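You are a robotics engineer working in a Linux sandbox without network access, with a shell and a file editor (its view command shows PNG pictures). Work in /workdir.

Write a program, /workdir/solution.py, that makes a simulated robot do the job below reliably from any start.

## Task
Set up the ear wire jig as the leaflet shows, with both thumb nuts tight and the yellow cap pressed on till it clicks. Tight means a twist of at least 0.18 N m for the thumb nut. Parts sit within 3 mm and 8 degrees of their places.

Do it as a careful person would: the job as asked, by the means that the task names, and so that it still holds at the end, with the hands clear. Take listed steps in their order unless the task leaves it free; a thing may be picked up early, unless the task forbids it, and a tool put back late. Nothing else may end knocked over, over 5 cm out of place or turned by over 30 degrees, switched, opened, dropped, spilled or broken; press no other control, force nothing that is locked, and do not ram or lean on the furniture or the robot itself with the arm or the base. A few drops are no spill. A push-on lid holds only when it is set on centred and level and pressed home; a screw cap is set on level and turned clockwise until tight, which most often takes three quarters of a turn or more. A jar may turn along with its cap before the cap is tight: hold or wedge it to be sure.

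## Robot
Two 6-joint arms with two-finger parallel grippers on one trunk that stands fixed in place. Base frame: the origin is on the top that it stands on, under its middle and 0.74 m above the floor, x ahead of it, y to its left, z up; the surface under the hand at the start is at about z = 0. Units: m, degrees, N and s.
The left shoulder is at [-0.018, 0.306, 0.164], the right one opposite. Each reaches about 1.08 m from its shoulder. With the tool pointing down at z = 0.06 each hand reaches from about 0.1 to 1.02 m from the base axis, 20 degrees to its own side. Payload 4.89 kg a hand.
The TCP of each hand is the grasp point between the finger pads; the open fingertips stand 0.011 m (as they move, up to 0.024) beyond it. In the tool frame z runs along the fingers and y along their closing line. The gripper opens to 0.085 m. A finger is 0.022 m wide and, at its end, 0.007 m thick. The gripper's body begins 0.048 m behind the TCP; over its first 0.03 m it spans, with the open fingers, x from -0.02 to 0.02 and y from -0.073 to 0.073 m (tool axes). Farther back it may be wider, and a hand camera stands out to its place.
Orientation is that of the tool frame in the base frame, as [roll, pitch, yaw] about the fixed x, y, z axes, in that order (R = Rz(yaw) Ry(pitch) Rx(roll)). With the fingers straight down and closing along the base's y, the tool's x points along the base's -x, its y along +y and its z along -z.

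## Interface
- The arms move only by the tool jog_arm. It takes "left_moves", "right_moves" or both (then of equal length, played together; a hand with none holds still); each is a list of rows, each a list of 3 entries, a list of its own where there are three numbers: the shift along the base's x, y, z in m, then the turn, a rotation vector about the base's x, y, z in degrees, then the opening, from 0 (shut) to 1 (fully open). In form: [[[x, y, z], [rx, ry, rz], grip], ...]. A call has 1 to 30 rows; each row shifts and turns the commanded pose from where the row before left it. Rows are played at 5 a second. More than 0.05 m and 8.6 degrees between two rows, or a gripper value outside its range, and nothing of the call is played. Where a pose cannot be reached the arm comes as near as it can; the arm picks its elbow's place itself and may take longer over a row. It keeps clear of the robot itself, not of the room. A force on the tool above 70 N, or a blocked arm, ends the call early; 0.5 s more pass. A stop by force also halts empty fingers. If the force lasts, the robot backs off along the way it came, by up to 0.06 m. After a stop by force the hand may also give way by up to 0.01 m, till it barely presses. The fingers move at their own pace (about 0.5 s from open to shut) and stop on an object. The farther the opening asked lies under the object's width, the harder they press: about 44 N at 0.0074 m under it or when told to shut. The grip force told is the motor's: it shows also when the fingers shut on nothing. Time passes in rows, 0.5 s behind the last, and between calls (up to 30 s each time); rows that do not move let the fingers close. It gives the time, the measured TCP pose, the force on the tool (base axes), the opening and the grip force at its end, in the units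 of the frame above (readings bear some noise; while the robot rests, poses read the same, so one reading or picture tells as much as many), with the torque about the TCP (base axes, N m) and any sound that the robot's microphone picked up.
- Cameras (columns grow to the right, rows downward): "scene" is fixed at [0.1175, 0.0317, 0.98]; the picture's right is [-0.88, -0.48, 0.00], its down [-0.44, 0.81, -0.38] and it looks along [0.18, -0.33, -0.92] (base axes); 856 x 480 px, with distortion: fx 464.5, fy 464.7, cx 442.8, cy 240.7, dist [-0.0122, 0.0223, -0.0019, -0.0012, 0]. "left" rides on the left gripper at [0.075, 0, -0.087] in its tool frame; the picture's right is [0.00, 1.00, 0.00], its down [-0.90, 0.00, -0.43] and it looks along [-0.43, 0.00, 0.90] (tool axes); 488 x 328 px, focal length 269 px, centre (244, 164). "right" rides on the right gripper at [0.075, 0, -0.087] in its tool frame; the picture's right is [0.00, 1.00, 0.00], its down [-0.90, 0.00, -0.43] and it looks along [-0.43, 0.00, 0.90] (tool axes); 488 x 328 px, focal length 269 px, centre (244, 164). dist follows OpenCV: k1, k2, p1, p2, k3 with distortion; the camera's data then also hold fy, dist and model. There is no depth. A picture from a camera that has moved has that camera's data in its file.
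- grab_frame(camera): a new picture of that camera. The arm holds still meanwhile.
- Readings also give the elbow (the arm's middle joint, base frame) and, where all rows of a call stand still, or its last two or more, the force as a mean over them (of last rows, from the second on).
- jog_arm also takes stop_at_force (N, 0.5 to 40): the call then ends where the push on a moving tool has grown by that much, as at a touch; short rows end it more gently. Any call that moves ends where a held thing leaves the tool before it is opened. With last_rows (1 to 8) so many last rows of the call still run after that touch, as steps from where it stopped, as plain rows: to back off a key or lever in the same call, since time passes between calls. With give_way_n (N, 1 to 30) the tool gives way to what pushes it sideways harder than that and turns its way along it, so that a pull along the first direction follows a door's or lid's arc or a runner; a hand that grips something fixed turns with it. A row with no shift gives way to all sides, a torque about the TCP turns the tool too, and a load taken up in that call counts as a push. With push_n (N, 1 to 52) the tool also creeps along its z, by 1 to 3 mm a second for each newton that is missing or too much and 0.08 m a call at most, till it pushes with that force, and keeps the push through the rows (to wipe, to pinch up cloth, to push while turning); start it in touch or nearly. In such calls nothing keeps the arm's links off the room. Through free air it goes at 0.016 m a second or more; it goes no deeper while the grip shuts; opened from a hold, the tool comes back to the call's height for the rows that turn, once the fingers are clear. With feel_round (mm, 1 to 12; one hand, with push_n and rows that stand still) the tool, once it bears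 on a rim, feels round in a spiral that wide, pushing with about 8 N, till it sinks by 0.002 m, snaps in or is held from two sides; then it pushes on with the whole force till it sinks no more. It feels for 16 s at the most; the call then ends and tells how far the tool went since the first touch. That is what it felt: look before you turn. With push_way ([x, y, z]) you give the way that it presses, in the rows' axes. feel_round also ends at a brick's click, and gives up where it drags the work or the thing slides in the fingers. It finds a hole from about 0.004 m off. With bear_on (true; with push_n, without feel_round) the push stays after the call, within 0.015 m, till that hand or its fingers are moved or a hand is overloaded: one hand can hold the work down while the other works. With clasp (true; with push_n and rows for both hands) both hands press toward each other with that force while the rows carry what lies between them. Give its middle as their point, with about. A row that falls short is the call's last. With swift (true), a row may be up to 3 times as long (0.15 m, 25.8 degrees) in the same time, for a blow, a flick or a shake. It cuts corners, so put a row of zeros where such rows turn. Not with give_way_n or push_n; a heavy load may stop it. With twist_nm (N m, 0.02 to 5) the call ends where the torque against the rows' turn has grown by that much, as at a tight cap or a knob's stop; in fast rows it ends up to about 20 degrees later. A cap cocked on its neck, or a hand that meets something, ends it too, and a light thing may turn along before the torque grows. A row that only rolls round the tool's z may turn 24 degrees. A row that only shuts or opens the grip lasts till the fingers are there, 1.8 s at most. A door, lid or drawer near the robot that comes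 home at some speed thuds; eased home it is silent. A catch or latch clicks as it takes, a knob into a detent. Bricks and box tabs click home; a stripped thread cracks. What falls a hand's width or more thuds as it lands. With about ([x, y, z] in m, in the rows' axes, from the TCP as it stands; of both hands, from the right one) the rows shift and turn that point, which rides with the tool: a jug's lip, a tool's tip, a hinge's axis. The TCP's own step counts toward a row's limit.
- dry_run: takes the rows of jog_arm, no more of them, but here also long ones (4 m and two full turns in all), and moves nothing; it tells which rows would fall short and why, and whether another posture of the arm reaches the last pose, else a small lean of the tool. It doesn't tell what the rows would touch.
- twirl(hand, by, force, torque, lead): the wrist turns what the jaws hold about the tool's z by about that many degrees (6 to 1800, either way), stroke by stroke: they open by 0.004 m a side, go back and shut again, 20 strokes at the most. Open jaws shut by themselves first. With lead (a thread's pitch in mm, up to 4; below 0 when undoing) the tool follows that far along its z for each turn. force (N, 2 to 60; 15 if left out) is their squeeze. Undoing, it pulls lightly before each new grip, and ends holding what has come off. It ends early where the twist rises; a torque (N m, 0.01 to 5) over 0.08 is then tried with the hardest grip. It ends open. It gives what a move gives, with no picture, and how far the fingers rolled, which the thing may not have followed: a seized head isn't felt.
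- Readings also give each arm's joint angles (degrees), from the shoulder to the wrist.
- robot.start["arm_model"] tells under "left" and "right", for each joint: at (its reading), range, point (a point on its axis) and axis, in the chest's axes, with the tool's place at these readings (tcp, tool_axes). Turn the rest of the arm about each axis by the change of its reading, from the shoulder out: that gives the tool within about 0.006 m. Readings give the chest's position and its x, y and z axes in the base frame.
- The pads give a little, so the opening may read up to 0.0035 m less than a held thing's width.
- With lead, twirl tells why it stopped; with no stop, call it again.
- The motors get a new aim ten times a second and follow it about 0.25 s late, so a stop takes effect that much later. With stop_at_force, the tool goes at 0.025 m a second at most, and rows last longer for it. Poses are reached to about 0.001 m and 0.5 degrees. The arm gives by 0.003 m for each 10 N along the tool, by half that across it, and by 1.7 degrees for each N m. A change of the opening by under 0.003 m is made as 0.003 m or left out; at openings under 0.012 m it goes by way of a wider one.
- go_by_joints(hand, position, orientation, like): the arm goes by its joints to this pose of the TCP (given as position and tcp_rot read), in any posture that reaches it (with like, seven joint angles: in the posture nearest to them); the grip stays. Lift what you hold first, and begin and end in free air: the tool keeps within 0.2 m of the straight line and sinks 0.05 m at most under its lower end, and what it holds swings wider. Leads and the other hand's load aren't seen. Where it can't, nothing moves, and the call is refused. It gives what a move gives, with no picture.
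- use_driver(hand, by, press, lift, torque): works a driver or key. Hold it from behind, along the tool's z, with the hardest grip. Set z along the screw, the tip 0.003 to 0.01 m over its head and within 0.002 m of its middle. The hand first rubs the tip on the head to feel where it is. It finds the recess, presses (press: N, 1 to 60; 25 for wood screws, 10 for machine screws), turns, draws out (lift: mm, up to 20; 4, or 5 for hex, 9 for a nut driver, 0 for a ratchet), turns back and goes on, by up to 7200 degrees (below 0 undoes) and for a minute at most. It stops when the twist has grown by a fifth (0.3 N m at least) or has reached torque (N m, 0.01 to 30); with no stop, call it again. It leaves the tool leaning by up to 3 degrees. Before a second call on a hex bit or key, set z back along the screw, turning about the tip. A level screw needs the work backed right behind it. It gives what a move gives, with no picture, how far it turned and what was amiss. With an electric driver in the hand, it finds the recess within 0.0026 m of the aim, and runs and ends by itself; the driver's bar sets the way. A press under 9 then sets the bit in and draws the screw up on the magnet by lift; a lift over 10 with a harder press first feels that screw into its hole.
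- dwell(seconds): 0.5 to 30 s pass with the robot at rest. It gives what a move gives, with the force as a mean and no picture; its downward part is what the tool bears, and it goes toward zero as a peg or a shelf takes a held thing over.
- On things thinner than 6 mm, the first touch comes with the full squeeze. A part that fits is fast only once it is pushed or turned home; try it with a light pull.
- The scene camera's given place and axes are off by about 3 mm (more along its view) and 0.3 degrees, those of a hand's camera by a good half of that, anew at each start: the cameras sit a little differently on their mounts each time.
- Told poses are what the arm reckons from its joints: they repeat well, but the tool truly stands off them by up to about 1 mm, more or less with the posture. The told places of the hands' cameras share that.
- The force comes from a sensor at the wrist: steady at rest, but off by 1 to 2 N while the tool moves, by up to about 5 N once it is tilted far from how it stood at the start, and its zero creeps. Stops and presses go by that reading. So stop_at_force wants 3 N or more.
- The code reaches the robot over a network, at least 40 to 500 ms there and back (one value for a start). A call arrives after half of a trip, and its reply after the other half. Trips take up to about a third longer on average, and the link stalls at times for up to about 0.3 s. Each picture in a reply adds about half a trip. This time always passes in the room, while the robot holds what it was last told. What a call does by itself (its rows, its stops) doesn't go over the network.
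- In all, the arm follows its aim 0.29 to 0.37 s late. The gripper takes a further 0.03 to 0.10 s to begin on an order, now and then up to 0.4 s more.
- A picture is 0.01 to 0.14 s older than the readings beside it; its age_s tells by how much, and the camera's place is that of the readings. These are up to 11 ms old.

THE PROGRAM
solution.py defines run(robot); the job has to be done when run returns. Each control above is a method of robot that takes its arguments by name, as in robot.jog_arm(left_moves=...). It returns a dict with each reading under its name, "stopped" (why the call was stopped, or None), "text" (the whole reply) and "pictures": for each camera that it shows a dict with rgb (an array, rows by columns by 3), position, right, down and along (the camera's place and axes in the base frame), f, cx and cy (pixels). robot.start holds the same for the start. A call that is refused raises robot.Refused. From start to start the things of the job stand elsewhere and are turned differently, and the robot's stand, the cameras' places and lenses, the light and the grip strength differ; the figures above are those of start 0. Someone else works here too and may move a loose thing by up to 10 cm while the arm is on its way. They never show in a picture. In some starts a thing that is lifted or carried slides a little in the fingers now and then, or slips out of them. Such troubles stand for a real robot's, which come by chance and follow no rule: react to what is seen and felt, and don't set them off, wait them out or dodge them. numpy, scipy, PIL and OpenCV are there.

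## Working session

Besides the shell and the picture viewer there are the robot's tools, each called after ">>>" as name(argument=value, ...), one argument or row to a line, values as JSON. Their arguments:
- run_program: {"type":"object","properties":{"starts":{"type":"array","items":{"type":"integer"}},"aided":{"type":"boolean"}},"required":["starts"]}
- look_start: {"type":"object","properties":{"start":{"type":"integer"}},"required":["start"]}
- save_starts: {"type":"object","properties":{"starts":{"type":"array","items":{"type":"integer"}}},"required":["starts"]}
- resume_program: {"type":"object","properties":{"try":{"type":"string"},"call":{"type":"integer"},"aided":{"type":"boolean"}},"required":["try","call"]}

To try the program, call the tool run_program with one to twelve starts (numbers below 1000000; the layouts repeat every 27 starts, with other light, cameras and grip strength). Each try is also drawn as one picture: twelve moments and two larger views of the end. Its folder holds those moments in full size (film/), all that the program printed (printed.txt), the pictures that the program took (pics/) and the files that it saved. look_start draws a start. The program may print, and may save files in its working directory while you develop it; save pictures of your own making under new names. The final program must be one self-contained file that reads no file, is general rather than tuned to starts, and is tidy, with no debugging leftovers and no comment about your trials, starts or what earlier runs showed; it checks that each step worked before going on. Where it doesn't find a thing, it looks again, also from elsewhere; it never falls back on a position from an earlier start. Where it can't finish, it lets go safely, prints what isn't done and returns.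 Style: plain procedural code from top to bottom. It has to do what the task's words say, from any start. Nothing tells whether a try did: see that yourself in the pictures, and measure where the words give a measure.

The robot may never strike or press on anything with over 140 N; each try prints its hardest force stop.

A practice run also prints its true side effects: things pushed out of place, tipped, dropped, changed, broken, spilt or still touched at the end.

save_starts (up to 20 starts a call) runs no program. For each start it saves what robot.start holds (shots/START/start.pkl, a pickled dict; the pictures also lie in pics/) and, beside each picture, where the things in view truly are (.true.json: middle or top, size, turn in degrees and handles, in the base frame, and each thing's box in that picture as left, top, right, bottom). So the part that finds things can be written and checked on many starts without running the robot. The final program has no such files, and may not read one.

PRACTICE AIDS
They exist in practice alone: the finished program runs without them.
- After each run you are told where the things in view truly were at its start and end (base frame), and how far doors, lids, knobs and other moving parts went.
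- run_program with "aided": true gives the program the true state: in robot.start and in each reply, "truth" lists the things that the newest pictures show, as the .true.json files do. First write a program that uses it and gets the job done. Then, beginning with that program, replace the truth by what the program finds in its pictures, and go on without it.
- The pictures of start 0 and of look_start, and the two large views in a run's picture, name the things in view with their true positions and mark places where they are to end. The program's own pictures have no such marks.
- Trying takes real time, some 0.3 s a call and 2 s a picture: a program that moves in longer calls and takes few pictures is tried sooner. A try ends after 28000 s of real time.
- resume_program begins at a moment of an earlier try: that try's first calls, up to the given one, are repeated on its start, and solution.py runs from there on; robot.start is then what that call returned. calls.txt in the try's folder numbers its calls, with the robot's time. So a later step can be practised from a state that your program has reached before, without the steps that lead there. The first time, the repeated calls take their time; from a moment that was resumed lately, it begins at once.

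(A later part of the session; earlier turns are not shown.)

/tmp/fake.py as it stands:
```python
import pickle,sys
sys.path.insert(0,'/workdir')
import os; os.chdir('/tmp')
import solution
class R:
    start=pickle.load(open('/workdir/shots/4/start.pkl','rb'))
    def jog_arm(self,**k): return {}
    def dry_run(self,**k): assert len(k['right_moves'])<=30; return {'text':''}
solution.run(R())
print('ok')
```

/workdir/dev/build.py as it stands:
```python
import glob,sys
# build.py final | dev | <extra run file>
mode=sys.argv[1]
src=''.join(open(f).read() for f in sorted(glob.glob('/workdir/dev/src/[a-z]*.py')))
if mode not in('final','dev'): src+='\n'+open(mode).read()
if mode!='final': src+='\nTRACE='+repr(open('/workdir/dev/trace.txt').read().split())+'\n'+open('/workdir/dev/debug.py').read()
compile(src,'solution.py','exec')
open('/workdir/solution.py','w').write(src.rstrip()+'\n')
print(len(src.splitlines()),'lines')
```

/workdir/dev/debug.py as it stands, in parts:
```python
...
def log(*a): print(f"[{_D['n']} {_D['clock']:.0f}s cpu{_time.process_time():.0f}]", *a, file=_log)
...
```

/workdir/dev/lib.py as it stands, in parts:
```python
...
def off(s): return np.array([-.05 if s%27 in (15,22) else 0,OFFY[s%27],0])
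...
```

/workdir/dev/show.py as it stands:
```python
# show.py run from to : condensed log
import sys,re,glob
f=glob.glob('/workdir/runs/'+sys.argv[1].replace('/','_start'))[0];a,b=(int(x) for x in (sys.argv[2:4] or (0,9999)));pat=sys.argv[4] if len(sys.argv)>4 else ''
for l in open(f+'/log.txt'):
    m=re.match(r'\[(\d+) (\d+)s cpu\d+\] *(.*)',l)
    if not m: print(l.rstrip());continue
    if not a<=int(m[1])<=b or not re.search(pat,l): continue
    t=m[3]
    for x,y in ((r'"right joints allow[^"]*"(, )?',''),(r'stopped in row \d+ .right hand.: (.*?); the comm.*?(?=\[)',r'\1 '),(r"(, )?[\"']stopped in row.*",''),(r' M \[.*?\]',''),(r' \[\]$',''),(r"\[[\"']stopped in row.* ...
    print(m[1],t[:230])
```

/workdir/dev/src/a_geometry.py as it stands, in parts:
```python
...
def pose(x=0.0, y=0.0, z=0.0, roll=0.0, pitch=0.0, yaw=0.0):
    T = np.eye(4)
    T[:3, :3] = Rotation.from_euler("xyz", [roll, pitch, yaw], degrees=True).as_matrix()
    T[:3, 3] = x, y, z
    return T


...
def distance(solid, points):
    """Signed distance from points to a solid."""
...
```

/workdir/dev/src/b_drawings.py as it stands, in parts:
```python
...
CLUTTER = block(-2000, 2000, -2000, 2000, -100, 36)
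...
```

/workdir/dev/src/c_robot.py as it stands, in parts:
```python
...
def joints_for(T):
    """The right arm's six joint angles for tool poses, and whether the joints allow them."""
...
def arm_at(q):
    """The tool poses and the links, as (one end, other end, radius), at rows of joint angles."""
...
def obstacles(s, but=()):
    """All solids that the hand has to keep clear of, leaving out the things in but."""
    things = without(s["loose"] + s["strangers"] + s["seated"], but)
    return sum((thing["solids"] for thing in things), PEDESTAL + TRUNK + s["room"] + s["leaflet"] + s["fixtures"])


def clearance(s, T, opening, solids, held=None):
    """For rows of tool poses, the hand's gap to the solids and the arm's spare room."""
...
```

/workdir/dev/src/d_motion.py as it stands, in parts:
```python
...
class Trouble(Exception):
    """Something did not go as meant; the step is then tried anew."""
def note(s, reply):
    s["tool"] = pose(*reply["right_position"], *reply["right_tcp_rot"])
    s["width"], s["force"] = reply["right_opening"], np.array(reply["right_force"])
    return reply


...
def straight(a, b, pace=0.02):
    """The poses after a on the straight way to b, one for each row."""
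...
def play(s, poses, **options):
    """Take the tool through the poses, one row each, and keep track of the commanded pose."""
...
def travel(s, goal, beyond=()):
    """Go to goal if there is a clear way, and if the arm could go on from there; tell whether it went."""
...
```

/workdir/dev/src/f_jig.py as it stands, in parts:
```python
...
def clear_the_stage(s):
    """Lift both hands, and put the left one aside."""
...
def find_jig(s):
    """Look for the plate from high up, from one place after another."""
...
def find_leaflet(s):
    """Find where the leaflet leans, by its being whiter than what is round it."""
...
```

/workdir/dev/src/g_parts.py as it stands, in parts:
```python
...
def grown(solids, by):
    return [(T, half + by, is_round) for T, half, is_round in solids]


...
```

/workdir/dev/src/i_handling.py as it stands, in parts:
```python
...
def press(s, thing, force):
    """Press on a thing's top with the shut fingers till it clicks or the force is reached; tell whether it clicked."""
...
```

```bash
cd /workdir && python dev/show.py 014/56 0 999 'as_seated|!!|push_n|twirl|press|click|dry' | cut -c1-200; echo;  python dev/show.py 014/73 0 999 'as_seated|!!|push_n|twirl|press|click|dry|put_down|find.*former|take.*former'| cut -c1-200
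```

```text
71 j 2 {push_n: 10 feel_round: 2.5 push_way: [0 0 -1]} [.3172 -.4971 .0467] [-179.8 -.2 -179.9] F [-1 .9 1.4] w .0239 33.6 it sank and bears again or is held from two sides [went: [.0007 .0005 0] head
79 as_seated [wire guide [317.4 -497.7 19.9 0 0 -0] [view76 view79]]  -> {wire guide [317.9 -497.8 19.2 -.2 .2 .1] score: .8946}
107 twirl 0 {hand: right by: 900 force: 30 torque: .28 lead: 1} [.3508 -.4977 .0633] [-179.3 -.4 -.1] F [.4 .8 -.2] w .036 .1  [head pan tilt: [-43.1 58.9] fingers rolled: 900 strokes: 6]
108 twirl 0 {hand: right by: 900 force: 30 torque: .28 lead: 1} [.3509 -.4976 .06] [-179.9 -.1 -.3] F [-.5 1 -.2] w .036 0  [head pan tilt: [-43.1 58.9] fingers rolled: 900 strokes: 6]
109 twirl 0 {hand: right by: 900 force: 30 torque: .28 lead: 1} [.3504 -.4978 .0591] [179.7 -.2 44.8] F [-.4 .5 -.5] w .036 0 the twist at the wrist rose to the torque asked for [head pan tilt: [-43.1
116 as_seated [thumb nut [351.4 -497.7 31.9 0 0 -0] [view113 view116]]  -> {thumb nut [351.4 -497.8 31.6 -.4 -.1 -0] score: 0}
145 twirl 0 {hand: right by: 900 force: 30 torque: .28 lead: 1} [.2833 -.4976 .0652] [179.9 .8 -29.9] F [0 0 -.4] w .0384 .1  [head pan tilt: [-43.1 58.9] fingers rolled: 900 strokes: 6]
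146 twirl 0 {hand: right by: 900 force: 30 torque: .28 lead: 1} [.2846 -.4991 .0628] [-178.9 1 -19.7] F [-.4 .6 -.4] w .0379 0  [head pan tilt: [-43.1 58.9] fingers rolled: 890 strokes: 6]
147 twirl 0 {hand: right by: 900 force: 30 torque: .28 lead: 1} [.2832 -.4976 .0614] [179.8 -1.5 152.7] F [-.6 .5 -.8] w .036 .1 the twist at the wrist rose to the torque asked for [head pan tilt: [-4
154 as_seated [thumb nut [283.4 -497.7 31.9 0 0 -0] [view151 view154]]  -> {thumb nut [283.5 -497.5 41.3 -2 -.3 0] score: .2857}
185 as_seated [bending lever [377.4 -545.7 19.9 0 0 -90] [view182 view185]]  -> {bending lever [378 -546.1 20.1 2.4 .5 -89.5] score: .823}
228 press [{pivot cap [377.4 -545.7 31.9 0 0 -0] score: 1} 55]  -> False
234 as_seated [pivot cap [377.4 -545.7 31.9 0 0 -0] [view231 view234]]  -> {pivot cap [377.8 -544.8 49.2 -1.6 1.7 -0] score: .1929}
265 as_seated [nylon roller [377.4 -590.7 31.9 0 0 -0] [view262 view265]]  -> {nylon roller [378 -590.9 45.7 0 0 -0] score: 0}
295 as_seated [small former [338.4 -579.7 5.9 0 0 -0] [view292 view295]]  -> {small former [338.3 -580.1 6.1 .4 .2 -0] score: .8833}
319 j 2 {push_n: 10 feel_round: 2.5 push_way: [0 0 -1]} [.3179 -.6057 .0481] [-179.8 59.9 30.4] F [-2.8 .3 1.6] w .0332 31.4 it sank and bears again or is held from two sides [went: [.0006 .0001 -.013
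327 as_seated [large former [304.4 -613.7 5.9 0 0 -0] [view324 view327]]  -> {large former [304.7 -613.9 6.4 -.3 .4 -0] score: .85}
357 as_seated [stop peg [304.4 -545.7 5.9 0 0 -0] [view354 view357]]  -> {stop peg [304.5 -546 6.5 -0 -.2 -0] score: .9325}
387 as_seated [stop peg [338.4 -647.7 5.9 0 0 -0] [view384 view387]]  -> {stop peg [338.5 -647.7 6.8 -.3 -.2 -0] score: .9483}
398 j 9 {saf: 5} [.2013 -.8013 .0705] [179.6 -.4 -59.8] F [.1 .1 -.5] w .0228 .1 the arm was blocked (forearm on something outside) [the right forearm leant on something up to 68 N head pan tilt: [-43
398 !! feel_down Trouble(
398 !! take Trouble(
399 dwell 0 {seconds: 1} [.2013 -.8016 .0706] [179.6 -.3 -59.8] F [-.1 0 -.3] w .0228 .1  [head pan tilt: [-43.1 58.9] hardest press of base trunk or arm so far: 61 N stops so far: 1]
400 j 6  [.2011 -.8012 .1256] [179.6 -.4 -59.8] F [-.4 .2 -.6] w .0228 0  [head pan tilt: [-43.1 58.9] hardest press of base trunk or arm so far: 61 N stops so far: 1]
402 j 5  [.2059 -.8202 .1128] [-179.9 9 -59.7] F [-.6 .7 -.2] w .0228 0  [head pan tilt: [-43.1 58.9] hardest press of base trunk or arm so far: 61 N stops so far: 1]
405 j 16  [.2072 -.8161 .1128] [-179.9 9 29.9] F [-.5 .8 -.4] w .0228 0  [head pan tilt: [-43.1 58.9] hardest press of base trunk or arm so far: 61 N stops so far: 1]
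408 j 16  [.201 -.8119 .0966] [180 -.1 -60.1] F [.1 .1 0] w .0228 .1  [head pan tilt: [-43.1 58.9] hardest press of base trunk or arm so far: 61 N stops so far: 1]
410 j 2  [.2018 -.8116 .0723] [180 -.1 -60.1] F [-.4 .6 .2] w .0228 .1  [head pan tilt: [-43.1 58.9] hardest press of base trunk or arm so far: 61 N stops so far: 1]
411 j 9 {saf: 5} [.2017 -.799 .063] [179.9 -.2 -60.1] F [0 .7 -.6] w .0228 .1 the arm was blocked (forearm on something outside) [the right forearm leant on something up to 54 N head pan tilt: [-43.1 
411 !! feel_down Trouble(
411 !! take Trouble(
412 dwell 0 {seconds: 1} [.2017 -.799 .063] [179.9 -.1 -60.1] F [-.1 .5 -.4] w .0228 .1  [head pan tilt: [-43.1 58.9] hardest press of base trunk or arm so far: 61 N stops so far: 2]
413 j 6  [.2019 -.7987 .1181] [179.9 -.1 -60.1] F [0 .1 -.8] w .0228 .1  [head pan tilt: [-43.1 58.9] hardest press of base trunk or arm so far: 61 N stops so far: 2]
415 j 5  [.2055 -.82 .1125] [-180 8.6 -60.1] F [-.2 .4 .5] w .0228 .1  [head pan tilt: [-43.1 58.9] hardest press of base trunk or arm so far: 61 N stops so far: 2]
418 j 16  [.2074 -.8162 .1124] [-179.9 9.1 29.9] F [-1.4 .7 -.3] w .0228 .1  [head pan tilt: [-43.1 58.9] hardest press of base trunk or arm so far: 61 N stops so far: 2]
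421 j 16  [.2012 -.812 .0968] [-180 .1 -59.9] F [-.7 0 -.2] w .0228 .1  [head pan tilt: [-43.1 58.9] hardest press of base trunk or arm so far: 61 N stops so far: 2]
423 j 2  [.2012 -.8121 .0756] [-180 .1 -59.9] F [-.4 .4 .2] w .0228 0 the arm was blocked [the right forearm leant on something up to 18 N head pan tilt: [-43.1 58.9] hardest press of base trunk or ar
423 !! take Trouble(
424 dwell 0 {seconds: 1} [.2012 -.812 .0757] [179.9 .1 -59.9] F [-.6 .4 0] w .0228 .1  [head pan tilt: [-43.1 58.9] hardest press of base trunk or arm so far: 61 N stops so far: 3]
425 j 6  [.2013 -.8118 .1309] [179.9 .1 -59.9] F [-.1 -.1 -.1] w .0228 .1  [head pan tilt: [-43.1 58.9] hardest press of base trunk or arm so far: 61 N stops so far: 3]
427 j 5  [.2055 -.8206 .113] [179.8 9.3 -59.9] F [-.3 1.1 .1] w .0228 .1  [head pan tilt: [-43.1 58.9] hardest press of base trunk or arm so far: 61 N stops so far: 3]
430 j 16  [.2073 -.8167 .1126] [-179.9 9 30.1] F [-.7 .2 -.3] w .0228 .1  [head pan tilt: [-43.1 58.9] hardest press of base trunk or arm so far: 61 N stops so far: 3]
433 j 16  [.2014 -.8118 .0966] [180 .3 -59.9] F [-.2 .7 0] w .0228 0  [head pan tilt: [-43.1 58.9] hardest press of base trunk or arm so far: 61 N stops so far: 3]
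435 j 2  [.2013 -.812 .0756] [180 .3 -59.8] F [-.6 .1 -.9] w .0228 .1 the arm was blocked [the right forearm leant on something up to 20 N head pan tilt: [-43.1 58.9] hardest press of base trunk or ar
435 !! take Trouble(
436 dwell 0 {seconds: 1} [.2013 -.812 .0757] [180 .3 -59.8] F [-.3 .2 -.7] w .0228 .1  [head pan tilt: [-43.1 58.9] hardest press of base trunk or arm so far: 61 N stops so far: 4]
437 j 6  [.2011 -.8118 .1308] [180 .2 -59.8] F [-.4 .3 -.3] w .0228 .1  [head pan tilt: [-43.1 58.9] hardest press of base trunk or arm so far: 61 N stops so far: 4]
439 j 5  [.2061 -.8197 .1129] [180 8.9 -59.9] F [-.4 1 -.2] w .0228 .1  [head pan tilt: [-43.1 58.9] hardest press of base trunk or arm so far: 61 N stops so far: 4]
442 j 16  [.2073 -.8161 .1128] [-179.8 9.2 29.8] F [-.7 .3 0] w .0228 .1  [head pan tilt: [-43.1 58.9] hardest press of base trunk or arm so far: 61 N stops so far: 4]
445 j 16  [.2013 -.8125 .0966] [-179.9 0 -59.9] F [-.4 .9 .1] w .0228 0  [head pan tilt: [-43.1 58.9] hardest press of base trunk or arm so far: 61 N stops so far: 4]
447 j 2  [.2019 -.8117 .0716] [-179.9 0 -59.8] F [.2 1.3 .2] w .0228 .1  [the right forearm leant on something up to 5 N head pan tilt: [-43.1 58.9] hardest press of base trunk or arm so far: 61 N sto
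448 j 9 {saf: 5} [.2023 -.8131 .067] [179.8 -.5 -59.8] F [-1 .7 -.1] w .0228 .1 the arm was blocked (forearm on something outside) [the right forearm leant on something up to 77 N head pan tilt: [-43.
448 !! feel_down Trouble(
448 !! take Trouble(
449 dwell 0 {seconds: 1} [.2022 -.813 .0668] [179.8 -.5 -59.8] F [-1.1 .5 -.2] w .0228 .1  [the right forearm leant on something up to 15 N head pan tilt: [-43.1 58.9] hardest press of base trunk or a
450 j 6  [.2021 -.8125 .1211] [179.8 -.4 -59.8] F [.1 .9 -.9] w .0228 .1  [the right forearm leant on something up to 11 N head pan tilt: [-43.1 58.9] hardest press of base trunk or arm so far: 73 N s
452 j 5  [.206 -.82 .1127] [-179.7 8.9 -59.8] F [-.4 .8 .2] w .0228 0  [head pan tilt: [-43.1 58.9] hardest press of base trunk or arm so far: 73 N stops so far: 5]
455 j 16  [.2067 -.816 .1124] [-179.9 9.1 30.2] F [-.1 .6 -.1] w .0228 .1  [head pan tilt: [-43.1 58.9] hardest press of base trunk or arm so far: 73 N stops so far: 5]
458 j 16  [.2013 -.8119 .097] [179.9 .2 -60.1] F [-.6 .7 -.1] w .0228 0  [head pan tilt: [-43.1 58.9] hardest press of base trunk or arm so far: 73 N stops so far: 5]
460 j 2  [.2014 -.8122 .0729] [179.8 .1 -60.1] F [-.7 .6 .1] w .0228 0  [the right forearm leant on something up to 28 N head pan tilt: [-43.1 58.9] hardest press of base trunk or arm so far: 73 N sto
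461 j 9 {saf: 5} [.201 -.8016 .0708] [179.6 -.3 -60.1] F [-.9 .2 -.3] w .0228 .1 the arm was blocked (forearm on something outside) [the right forearm leant on something up to 65 N head pan tilt: [-43
461 !! feel_down Trouble(
461 !! take Trouble(
462 dwell 0 {seconds: 1} [.2011 -.8018 .0708] [179.6 -.3 -60.1] F [-.5 .5 -.1] w .0228 0  [head pan tilt: [-43.1 58.9] hardest press of base trunk or arm so far: 73 N stops so far: 6]
463 j 6  [.2012 -.8013 .1263] [179.6 -.3 -60.1] F [-.2 .4 -.6] w .0228 .1  [head pan tilt: [-43.1 58.9] hardest press of base trunk or arm so far: 73 N stops so far: 6]
465 j 5  [.2058 -.8202 .1122] [-179.9 8.9 -60.1] F [-.8 .2 .2] w .0228 .1  [head pan tilt: [-43.1 58.9] hardest press of base trunk or arm so far: 73 N stops so far: 6]
468 j 16  [.2076 -.8163 .1129] [-180 9.1 30.2] F [-.8 .4 -.2] w .0228 0  [head pan tilt: [-43.1 58.9] hardest press of base trunk or arm so far: 73 N stops so far: 6]
471 j 16  [.201 -.8119 .0969] [-179.9 0 -59.9] F [-.3 .2 -.4] w .0228 .1  [head pan tilt: [-43.1 58.9] hardest press of base trunk or arm so far: 73 N stops so far: 6]
473 j 2  [.2014 -.8117 .0718] [-179.9 0 -59.9] F [-.6 .8 0] w .0228 .1  [head pan tilt: [-43.1 58.9] hardest press of base trunk or arm so far: 73 N stops so far: 6]
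474 j 9 {saf: 5} [.2015 -.8131 .0657] [179.8 -.5 -59.8] F [.3 1 .3] w .0228 .1 the arm was blocked (forearm on something outside) [the right forearm leant on something up to 72 N head pan tilt: [-43.1
474 !! feel_down Trouble(
474 !! take Trouble(
475 dwell 0 {seconds: 1} [.2015 -.8131 .0656] [179.8 -.5 -59.8] F [.6 .9 .4] w .0228 .1  [the right forearm leant on something up to 12 N head pan tilt: [-43.1 58.9] hardest press of base trunk or arm
476 j 6  [.2016 -.8125 .1199] [179.8 -.4 -59.8] F [-.2 1.3 -1.1] w .0228 .2  [the right forearm leant on something up to 8 N head pan tilt: [-43.1 58.9] hardest press of base trunk or arm so far: 73 N
478 j 5  [.2056 -.8195 .1122] [-179.8 8.9 -59.8] F [-.9 .4 -.2] w .0228 0  [head pan tilt: [-43.1 58.9] hardest press of base trunk or arm so far: 73 N stops so far: 7]
481 j 16  [.2072 -.8167 .1123] [-179.9 9 30] F [-1.1 .8 -.3] w .0228 .1  [head pan tilt: [-43.1 58.9] hardest press of base trunk or arm so far: 73 N stops so far: 7]
484 j 16  [.2011 -.8121 .0967] [-179.9 .3 -60.3] F [-.1 .2 .2] w .0228 0  [head pan tilt: [-43.1 58.9] hardest press of base trunk or arm so far: 73 N stops so far: 7]
486 j 2  [.2016 -.8129 .0743] [179.9 0 -60.2] F [-.4 .4 .6] w .0228 .1  [the right forearm leant on something up to 40 N head pan tilt: [-43.1 58.9] hardest press of base trunk or arm so far: 73 N sto
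487 j 9 {saf: 5} [.2016 -.8123 .07] [179.8 -.1 -60.2] F [-.6 .3 -.6] w .0228 .1 the arm was blocked (forearm on something outside) [the right forearm leant on something up to 76 N head pan tilt: [-43.
487 !! feel_down Trouble(
487 !! take Trouble(
488 dwell 0 {seconds: 1} [.2016 -.8118 .0684] [179.8 -.1 -60.2] F [-.5 1 0] w .0228 0  [the right forearm leant on something up to 30 N head pan tilt: [-43.1 58.9] hardest press of base trunk or arm s
489 j 6  [.2016 -.8115 .1239] [179.8 -.1 -60.2] F [-.7 1.1 -.7] w .0228 0  [the right forearm leant on something up to 5 N head pan tilt: [-43.1 58.9] hardest press of base trunk or arm so far: 76 N s
489 !! do_step Trouble(the stop peg could not be fitted)

77 as_seated [wire guide [317.5 -248.1 20 0 0 -.1] [view74 view77]]  -> {wire guide [317.5 -247.8 19.7 -.4 .1 -.3] score: .8621}
105 twirl 0 {hand: right by: 900 force: 30 torque: .28 lead: 1} [.3512 -.2477 .066] [-179.8 -.9 179.5] F [.5 .2 .5] w .0388 .1  [fingers rolled: 900 strokes: 7]
106 twirl 0 {hand: right by: 900 force: 30 torque: .28 lead: 1} [.3512 -.2478 .0627] [-178.8 -.7 178.7] F [.4 .5 .9] w .0392 .1  [fingers rolled: 900 strokes: 7]
107 twirl 0 {hand: right by: 900 force: 30 torque: .28 lead: 1} [.3519 -.2476 .061] [-179.4 -1.3 -164.8] F [1 .6 .8] w .0376 .1 the twist at the wrist rose to the torque asked for [fingers rolled: 322
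114 as_seated [thumb nut [351.5 -248.1 32 0 0 -.1] [view111 view114]]  -> {thumb nut [351.3 -248.2 42.7 .3 .8 -.1] score: .2559}
142 twirl 0 {hand: right by: 900 force: 30 torque: .28 lead: 1} [.2827 -.2478 .0645] [-179.4 .7 179.6] F [.4 .6 .7] w .0372 .1  [fingers rolled: 900 strokes: 7]
143 twirl 0 {hand: right by: 900 force: 30 torque: .28 lead: 1} [.2836 -.2478 .0609] [-179.3 .5 -180] F [.7 .6 .9] w .0372 0  [fingers rolled: 900 strokes: 7]
144 twirl 0 {hand: right by: 900 force: 30 torque: .28 lead: 1} [.2834 -.2475 .0595] [-179.5 .4 -151.4] F [.5 .1 .5] w .0364 .1 the twist at the wrist rose to the torque asked for [fingers rolled: 382
151 as_seated [thumb nut [283.5 -248 32 0 0 -.1] [view148 view151]]  -> {thumb nut [283.4 -248 43.7 .3 .1 -.1] score: .2947}
174 j 2 {push_n: 10 feel_round: 2.5 push_way: [0 0 -1]} [.3782 -.3553 .0467] [179.8 -1 -89.9] F [.8 -.2 .6] w .012 20.7 it sank and bears again or is held from two sides [went: [.0002 .0004 -.0056]
182 as_seated [bending lever [377.4 -296.1 20 0 0 -90.1] [view179 view182]]  -> {bending lever [377.9 -296.1 20.2 1.6 .1 -90] score: .805}
225 press [{pivot cap [377.4 -296.1 32 0 0 -.1] score: 1} 55]  -> False
231 as_seated [pivot cap [377.4 -296.1 32 0 0 -.1] [view228 view231]]  -> {pivot cap [377.3 -296 46.2 .3 -.8 -.1] score: .2963}
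255 j 2 {push_n: 10 feel_round: 2.5 push_way: [0 0 -1]} [.3785 -.3416 .0578] [-180 -.5 -90.2] F [.2 -.3 1.8] w .0184 18.8 it sank and bears again or is held from two sides [went: [.0004 .0012 -.0141]
263 as_seated [nylon roller [377.4 -341.1 32 0 0 -.1] [view260 view263]]  -> {nylon roller [378.3 -341.3 45.5 -.4 .2 -.1] score: .303}
269 find [small former]  -> {small former [251.3 -646.7 10.7 -175.8 90 20.1] score: .8401}
276 take [{small former [251.3 -646.7 10.7 -175.8 90 20.1] score: .8401} [{cost: 6.0515 tool: [239 -650.2 28.4 -180 40 15.9] width: .022 opening: .032 goals: arr(11 4 4)} {cost: 6.2841 tool: [241.4 -6
283 put_down [arr(11 4 4)]  -> None
289 find [small former]  -> {small former [248 -51.8 10.7 179.9 90 -60.4] score: .8364}
296 take [{small former [248 -51.8 10.7 179.9 90 -60.4] score: .8364} list14]  -> {cost: 7.048 tool: [229.1 -18.8 29.2 -180 30 119.8] width: .022 opening: .032 goals: arr(24 4 4)}
297 dry  m and 0 degrees; no clear posture reaches the last pose from here; it does with the tool turned by [-11 -4 -9] degrees about the base axes)
297 !! insert Trouble(the small former cannot be brought to its seat as it is held)
305 put_down [arr(12 4 4)]  -> None
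311 find [small former]  -> {small former [249.1 -52.3 10.8 -179.8 90 -59.5] score: .8532}
319 take [{small former [249.1 -52.3 10.8 -179.8 90 -59.5] score: .8532} list14]  -> {cost: 7.0235 tool: [230 -19.6 29.3 180 30 120.3] width: .022 opening: .032 goals: arr(24 4 4)}
320 dry  m and 0 degrees; no clear posture reaches the last pose from here; it does with the tool turned by [-11 -4 -9] degrees about the base axes)
320 !! insert Trouble(the small former cannot be brought to its seat as it is held)
328 put_down [arr(12 4 4)]  -> None
334 find [small former]  -> {small former [249.1 -53.1 10.8 180 90 -59.8] score: .8319}
342 take [{small former [249.1 -53.1 10.8 180 90 -59.8] score: .8319} list14]  -> {cost: 7.0225 tool: [230 -20.3 29.3 -180 30 120.2] width: .022 opening: .032 goals: arr(24 4 4)}
343 dry  m and 0 degrees; no clear posture reaches the last pose from here; it does with the tool turned by [-11 -4 -9] degrees about the base axes)
343 !! insert Trouble(the small former cannot be brought to its seat as it is held)
351 put_down [arr(12 4 4)]  -> None
357 find [small former]  -> {small former [248.4 -53 10.7 -179.7 90 -59.5] score: .8489}
365 take [{small former [248.4 -53 10.7 -179.7 90 -59.5] score: .8489} list14]  -> {cost: 7.0384 tool: [229.3 -20.2 29.2 180 30 120.3] width: .022 opening: .032 goals: arr(24 4 4)}
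366 dry  m and 0 degrees; no clear posture reaches the last pose from here; it does with the tool turned by [-11 -4 -9] degrees about the base axes)
366 !! insert Trouble(the small former cannot be brought to its seat as it is held)
374 put_down [arr(12 4 4)]  -> None
380 find [small former]  -> {small former [248.3 -52.8 10.7 175.6 90 -64.3] score: .8329}
388 take [{small former [248.3 -52.8 10.7 175.6 90 -64.3] score: .8329} list14]  -> {cost: 7.0493 tool: [229.3 -20 29.2 -180 30 120.1] width: .022 opening: .032 goals: arr(24 4 4)}
389 dry  m and 0 degrees; no clear posture reaches the last pose from here; it does with the tool turned by [-11 -4 -9] degrees about the base axes)
389 !! insert Trouble(the small former cannot be brought to its seat as it is held)
397 put_down [arr(12 4 4)]  -> None
403 find [small former]  -> {small former [248.6 -52 10.7 -177.5 90 -57.4] score: .8269}
411 take [{small former [248.6 -52 10.7 -177.5 90 -57.4] score: .8269} list14]  -> {cost: 7.0322 tool: [229.6 -19.2 29.2 180 30 120.1] width: .022 opening: .032 goals: arr(24 4 4)}
412 dry  m and 0 degrees; no clear posture reaches the last pose from here; it does with the tool turned by [-11 -4 -9] degrees about the base axes)
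412 !! insert Trouble(the small former cannot be brought to its seat as it is held)
420 put_down [arr(12 4 4)]  -> None
426 find [small former]  -> {small former [248 -51.9 10.7 -179.9 90 -60] score: .8286}
434 take [{small former [248 -51.9 10.7 -179.9 90 -60] score: .8286} list14]  -> {cost: 7.0473 tool: [229.1 -19 29.2 180 30 119.9] width: .022 opening: .032 goals: arr(24 4 4)}
435 dry  m and 0 degrees; no clear posture reaches the last pose from here; it does with the tool turned by [-11 -4 -9] degrees about the base axes)
435 !! insert Trouble(the small former cannot be brought to its seat as it is held)
443 put_down [arr(12 4 4)]  -> None
443 !! do_step Trouble(the small former could not be fitted)
```

```bash
cd /workdir && export OMP_NUM_THREADS=1
python - <<'E'
p='dev/show.py';t=open(p).read()
t=t.replace("for x,y in ((","for x,y in ((r\"'head pan[^']*'(, )?\",''),(r\"'hardest press[^']*'(, )?\",''),(").replace('''(r"(, )?[\\"']stopped in row.*",'')''','''(r"(?<!Trouble.)(, )?[\\"']stopped in row.*",'')''')
open(p,'w').write(t)
E
cat > /tmp/t.py <<'E'
exec(open('/workdir/dev/lib.py').read())
for T,k in ((pose(.3043,-.3136,.049,180,0,30),0),(pose(.2019,-.8117,.073,180,0,-60),2)):
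    q=joints_for(T)[0];print(np.degrees(q))
    for a,b,r in arm_at(q)[1][3:]:print(a-off(k),b-off(k),r)
E
python /tmp/t.py; grep -h "blocked\|leant" runs/00[3-9]*/{log,printed}.txt runs/010*/{log,printed}.txt 2>/dev/null | cut -c1-300 | head -5; ls runs/014_start54/film
```

```text
[ -6.6562 -21.4064 154.6744 133.268   90.     143.3438]
[-0.0941 -0.402   0.5597] [ 0.1894 -0.4351  0.291 ] 0.042
[ 0.1874 -0.453   0.291 ] [ 0.205 -0.302  0.291] 0.044
[ 0.1871 -0.2999  0.291 ] [ 0.3043 -0.3136  0.291 ] 0.043
[ 0.3043 -0.3136  0.311 ] [ 0.3043 -0.3136  0.191 ] 0.042
[-88.8485   1.8762 132.4225 134.2986  90.     151.1515]
[ 0.0603 -0.1339  0.5888] [ 0.0659 -0.4144  0.315 ] 0.042
[ 0.0479 -0.4148  0.315 ] [ 0.1999 -0.4117  0.315 ] 0.044
[ 0.1995 -0.3937  0.315 ] [ 0.2019 -0.5117  0.315 ] 0.043
[ 0.2019 -0.5117  0.335 ] [ 0.2019 -0.5117  0.215 ] 0.042
None [  74.3 -562.1    3. ] z 0.113 [-179.7, 0.1, 179.0] [0.0, -0.1, 0.0] [0.0, -0.03, 0.0] 0.0443 0.1 5.7 ['the right forearm leant on something, up to 51 N', 'hardest press of base, trunk or arm so far: 47 N', 'stops so far: 1', 'stopped in row 2 (right hand): the arm was blocked; the commanded po
None [  75.1 -565.7   99.9] z 0.1264 [-179.0, 0.3, 178.9] [-0.2, 0.1, -0.2] [-0.03, -0.03, -0.01] 0.0443 0.1 7.6 ['the right forearm leant on something, up to 70 N', 'hardest press of base, trunk or arm so far: 68 N', 'stops so far: 2', 'stopped in row 2 (right hand): the arm was blocked (forearm on
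lift [  75.4 -566.9   26.4] z 0.1264 [-179.0, 0.3, 178.9] [-0.1, 0.1, 0.0] [-0.02, -0.03, -0.01] 0.0 17.6 11.0 ['the right forearm leant on something, up to 44 N', 'hardest press of base, trunk or arm so far: 68 N', 'stops so far: 3', 'stopped in row 1 (right hand): the arm was blocked (forearm on s
None [ -27.6 -420.4   21.4] z 0.1214 [-179.1, -0.1, -167.7] [-0.2, 0.3, 0.2] [-0.05, -0.04, 0.0] 0.0 17.2 13.1 ['the right forearm leant on something, up to 40 N', 'hardest press of base, trunk or arm so far: 68 N', 'stops so far: 4', 'stopped in row 4 (right hand): the arm was blocked (forearm on s
hover [ -25.  -420.6   50.8] z 0.1253 [-179.1, -0.1, -167.6] [-0.1, 0.0, -0.4] [-0.01, -0.01, -0.01] 0.0 17.3 15.1 ['the right forearm leant on something, up to 36 N', 'hardest press of base, trunk or arm so far: 68 N', 'stops so far: 5', 'stopped in row 2 (right hand): the arm was blocked (forearm 
00_0s.png
01_22s.png
02_47s.png
03_70s.png
04_122s.png
05_149s.png
06_192s.png
07_367s.png
08_554s.png
09_659s.png
10_813s.png
11_911s.png
```

View /workdir/runs/014_start54/film.png

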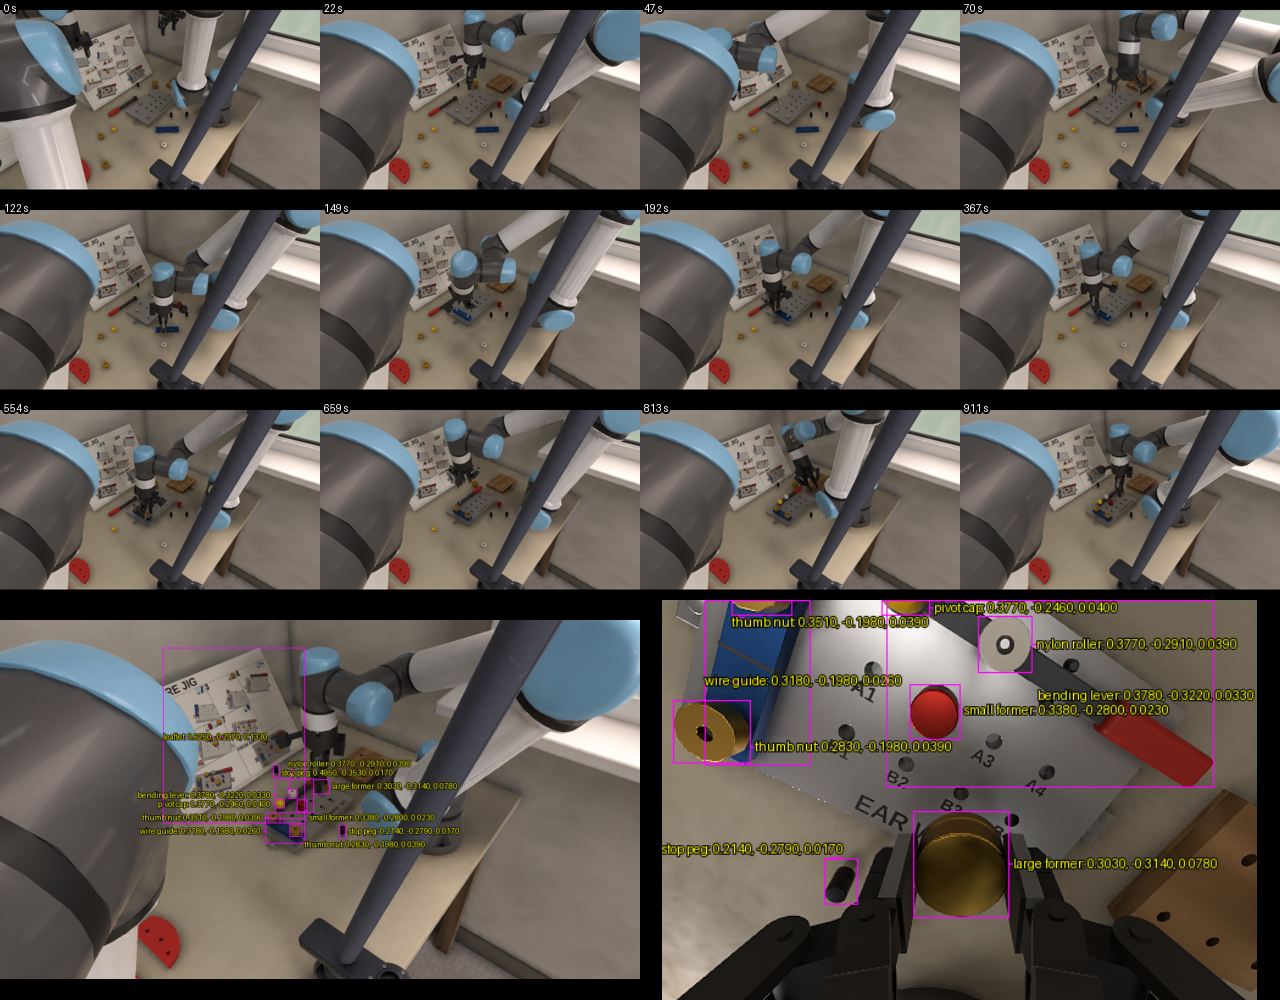

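```bash
cd /workdir && export OMP_NUM_THREADS=1 && cat > dev/probe.py <<'E'
def run(robot):
    s=dict(robot=robot,room=[],leaflet=[],fixtures=[],loose=[],strangers=[],seated=[],held=None,opening=0.03,mount=np.eye(4))
    note(s,robot.start); s['aim']=s['tool']
    clear_the_stage(s); find_jig(s); find_leaflet(s)
    sill=s['room'][3]; rest=s['room'][:3]+s['room'][4:]; s['room']=rest+grown([sill],0.03)
    rng=np.random.default_rng(1);sh=np.linspace(0,1,30)[:,None]
    def dist(q): return np.array([distance(sill,a[:,None]+sh*(b-a)[:,None]).min(1)-r for a,b,r in arm_at(q)[1]]).T
    Q=rng.uniform(np.radians([-140,-40,90,60,50,-160]),np.radians([60,40,158,200,130,160]),(60000,6));D=dist(Q)[:,1:]
    Q=Q[(D.min(1)>0.046)&(D.min(1)<0.052)];ways=[]
    for q in Q:
        g=(dist(q+np.eye(6)*1e-3)[:,1:].min(1)-dist(q[None])[0,1:].min())/1e-3;g[3:]=0
        W=q-np.outer(np.arange(0,0.056,0.003),g/max(g@g,1e-3));h,a=clearance(dict(s,room=rest),arm_at(W)[0],0.03,obstacles(s)+[CLUTTER])
        if h.min()>0.015 and a.min()>0.003: ways.append(W)
    log(len(Q),len(ways))
    link=np.array([dist(W[-3:-2])[0,1:].argmin()+1 for W in ways]);pick=sum([list(np.flatnonzero(link==l)[:n]) for l,n in((1,3),(3,7),(4,7),(5,3),(6,2))],[])
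    for W in sorted([ways[i] for i in pick],key=lambda W:W[0,0]):
        P=arm_at(W)[0]
        try:
            if not travel(s,P[0],[P[-1]]): continue
            for i in range(3,len(P)):
                r=play(s,[P[i]])
                if 'leant' in r['text'] or r['stopped']: break
            q=joints_for(s['tool'])[0];log('PROBE',q.round(4).tolist(),(dist(q[None])[0]*1000).round().tolist(),[l for l in r['text'].split('\n') if 'leant' in l])
            play(s,straight(s['aim'],P[0],0.01))
        except Trouble as e: log('T',e)
E
echo "" > dev/trace.txt; python dev/build.py dev/probe.py; timeout 200 python dev/fake.py 0; grep -c PROBE /tmp/fake/log.txt;  tail -3 /tmp/fake/log.txt | cut -c1-200
```

```text
1455 lines
0
[4 5s cpu0]    jog_arm 8  [0.33, -0.41999, 0.40001] [179.99, -11.99, -179.99] F [0.0, 0.0, 0.0] M [0.0, 0.0, 0.0] w 0.03 0.1  
[7 7s cpu0]    jog_arm 8  [0.38223, -0.28001, 0.33739] [-180.0, 21.0, -179.99] F [0.0, 0.0, 0.0] M [0.0, 0.0, 0.0] w 0.03 0.1  
[8 7s cpu6] 1295 62
```

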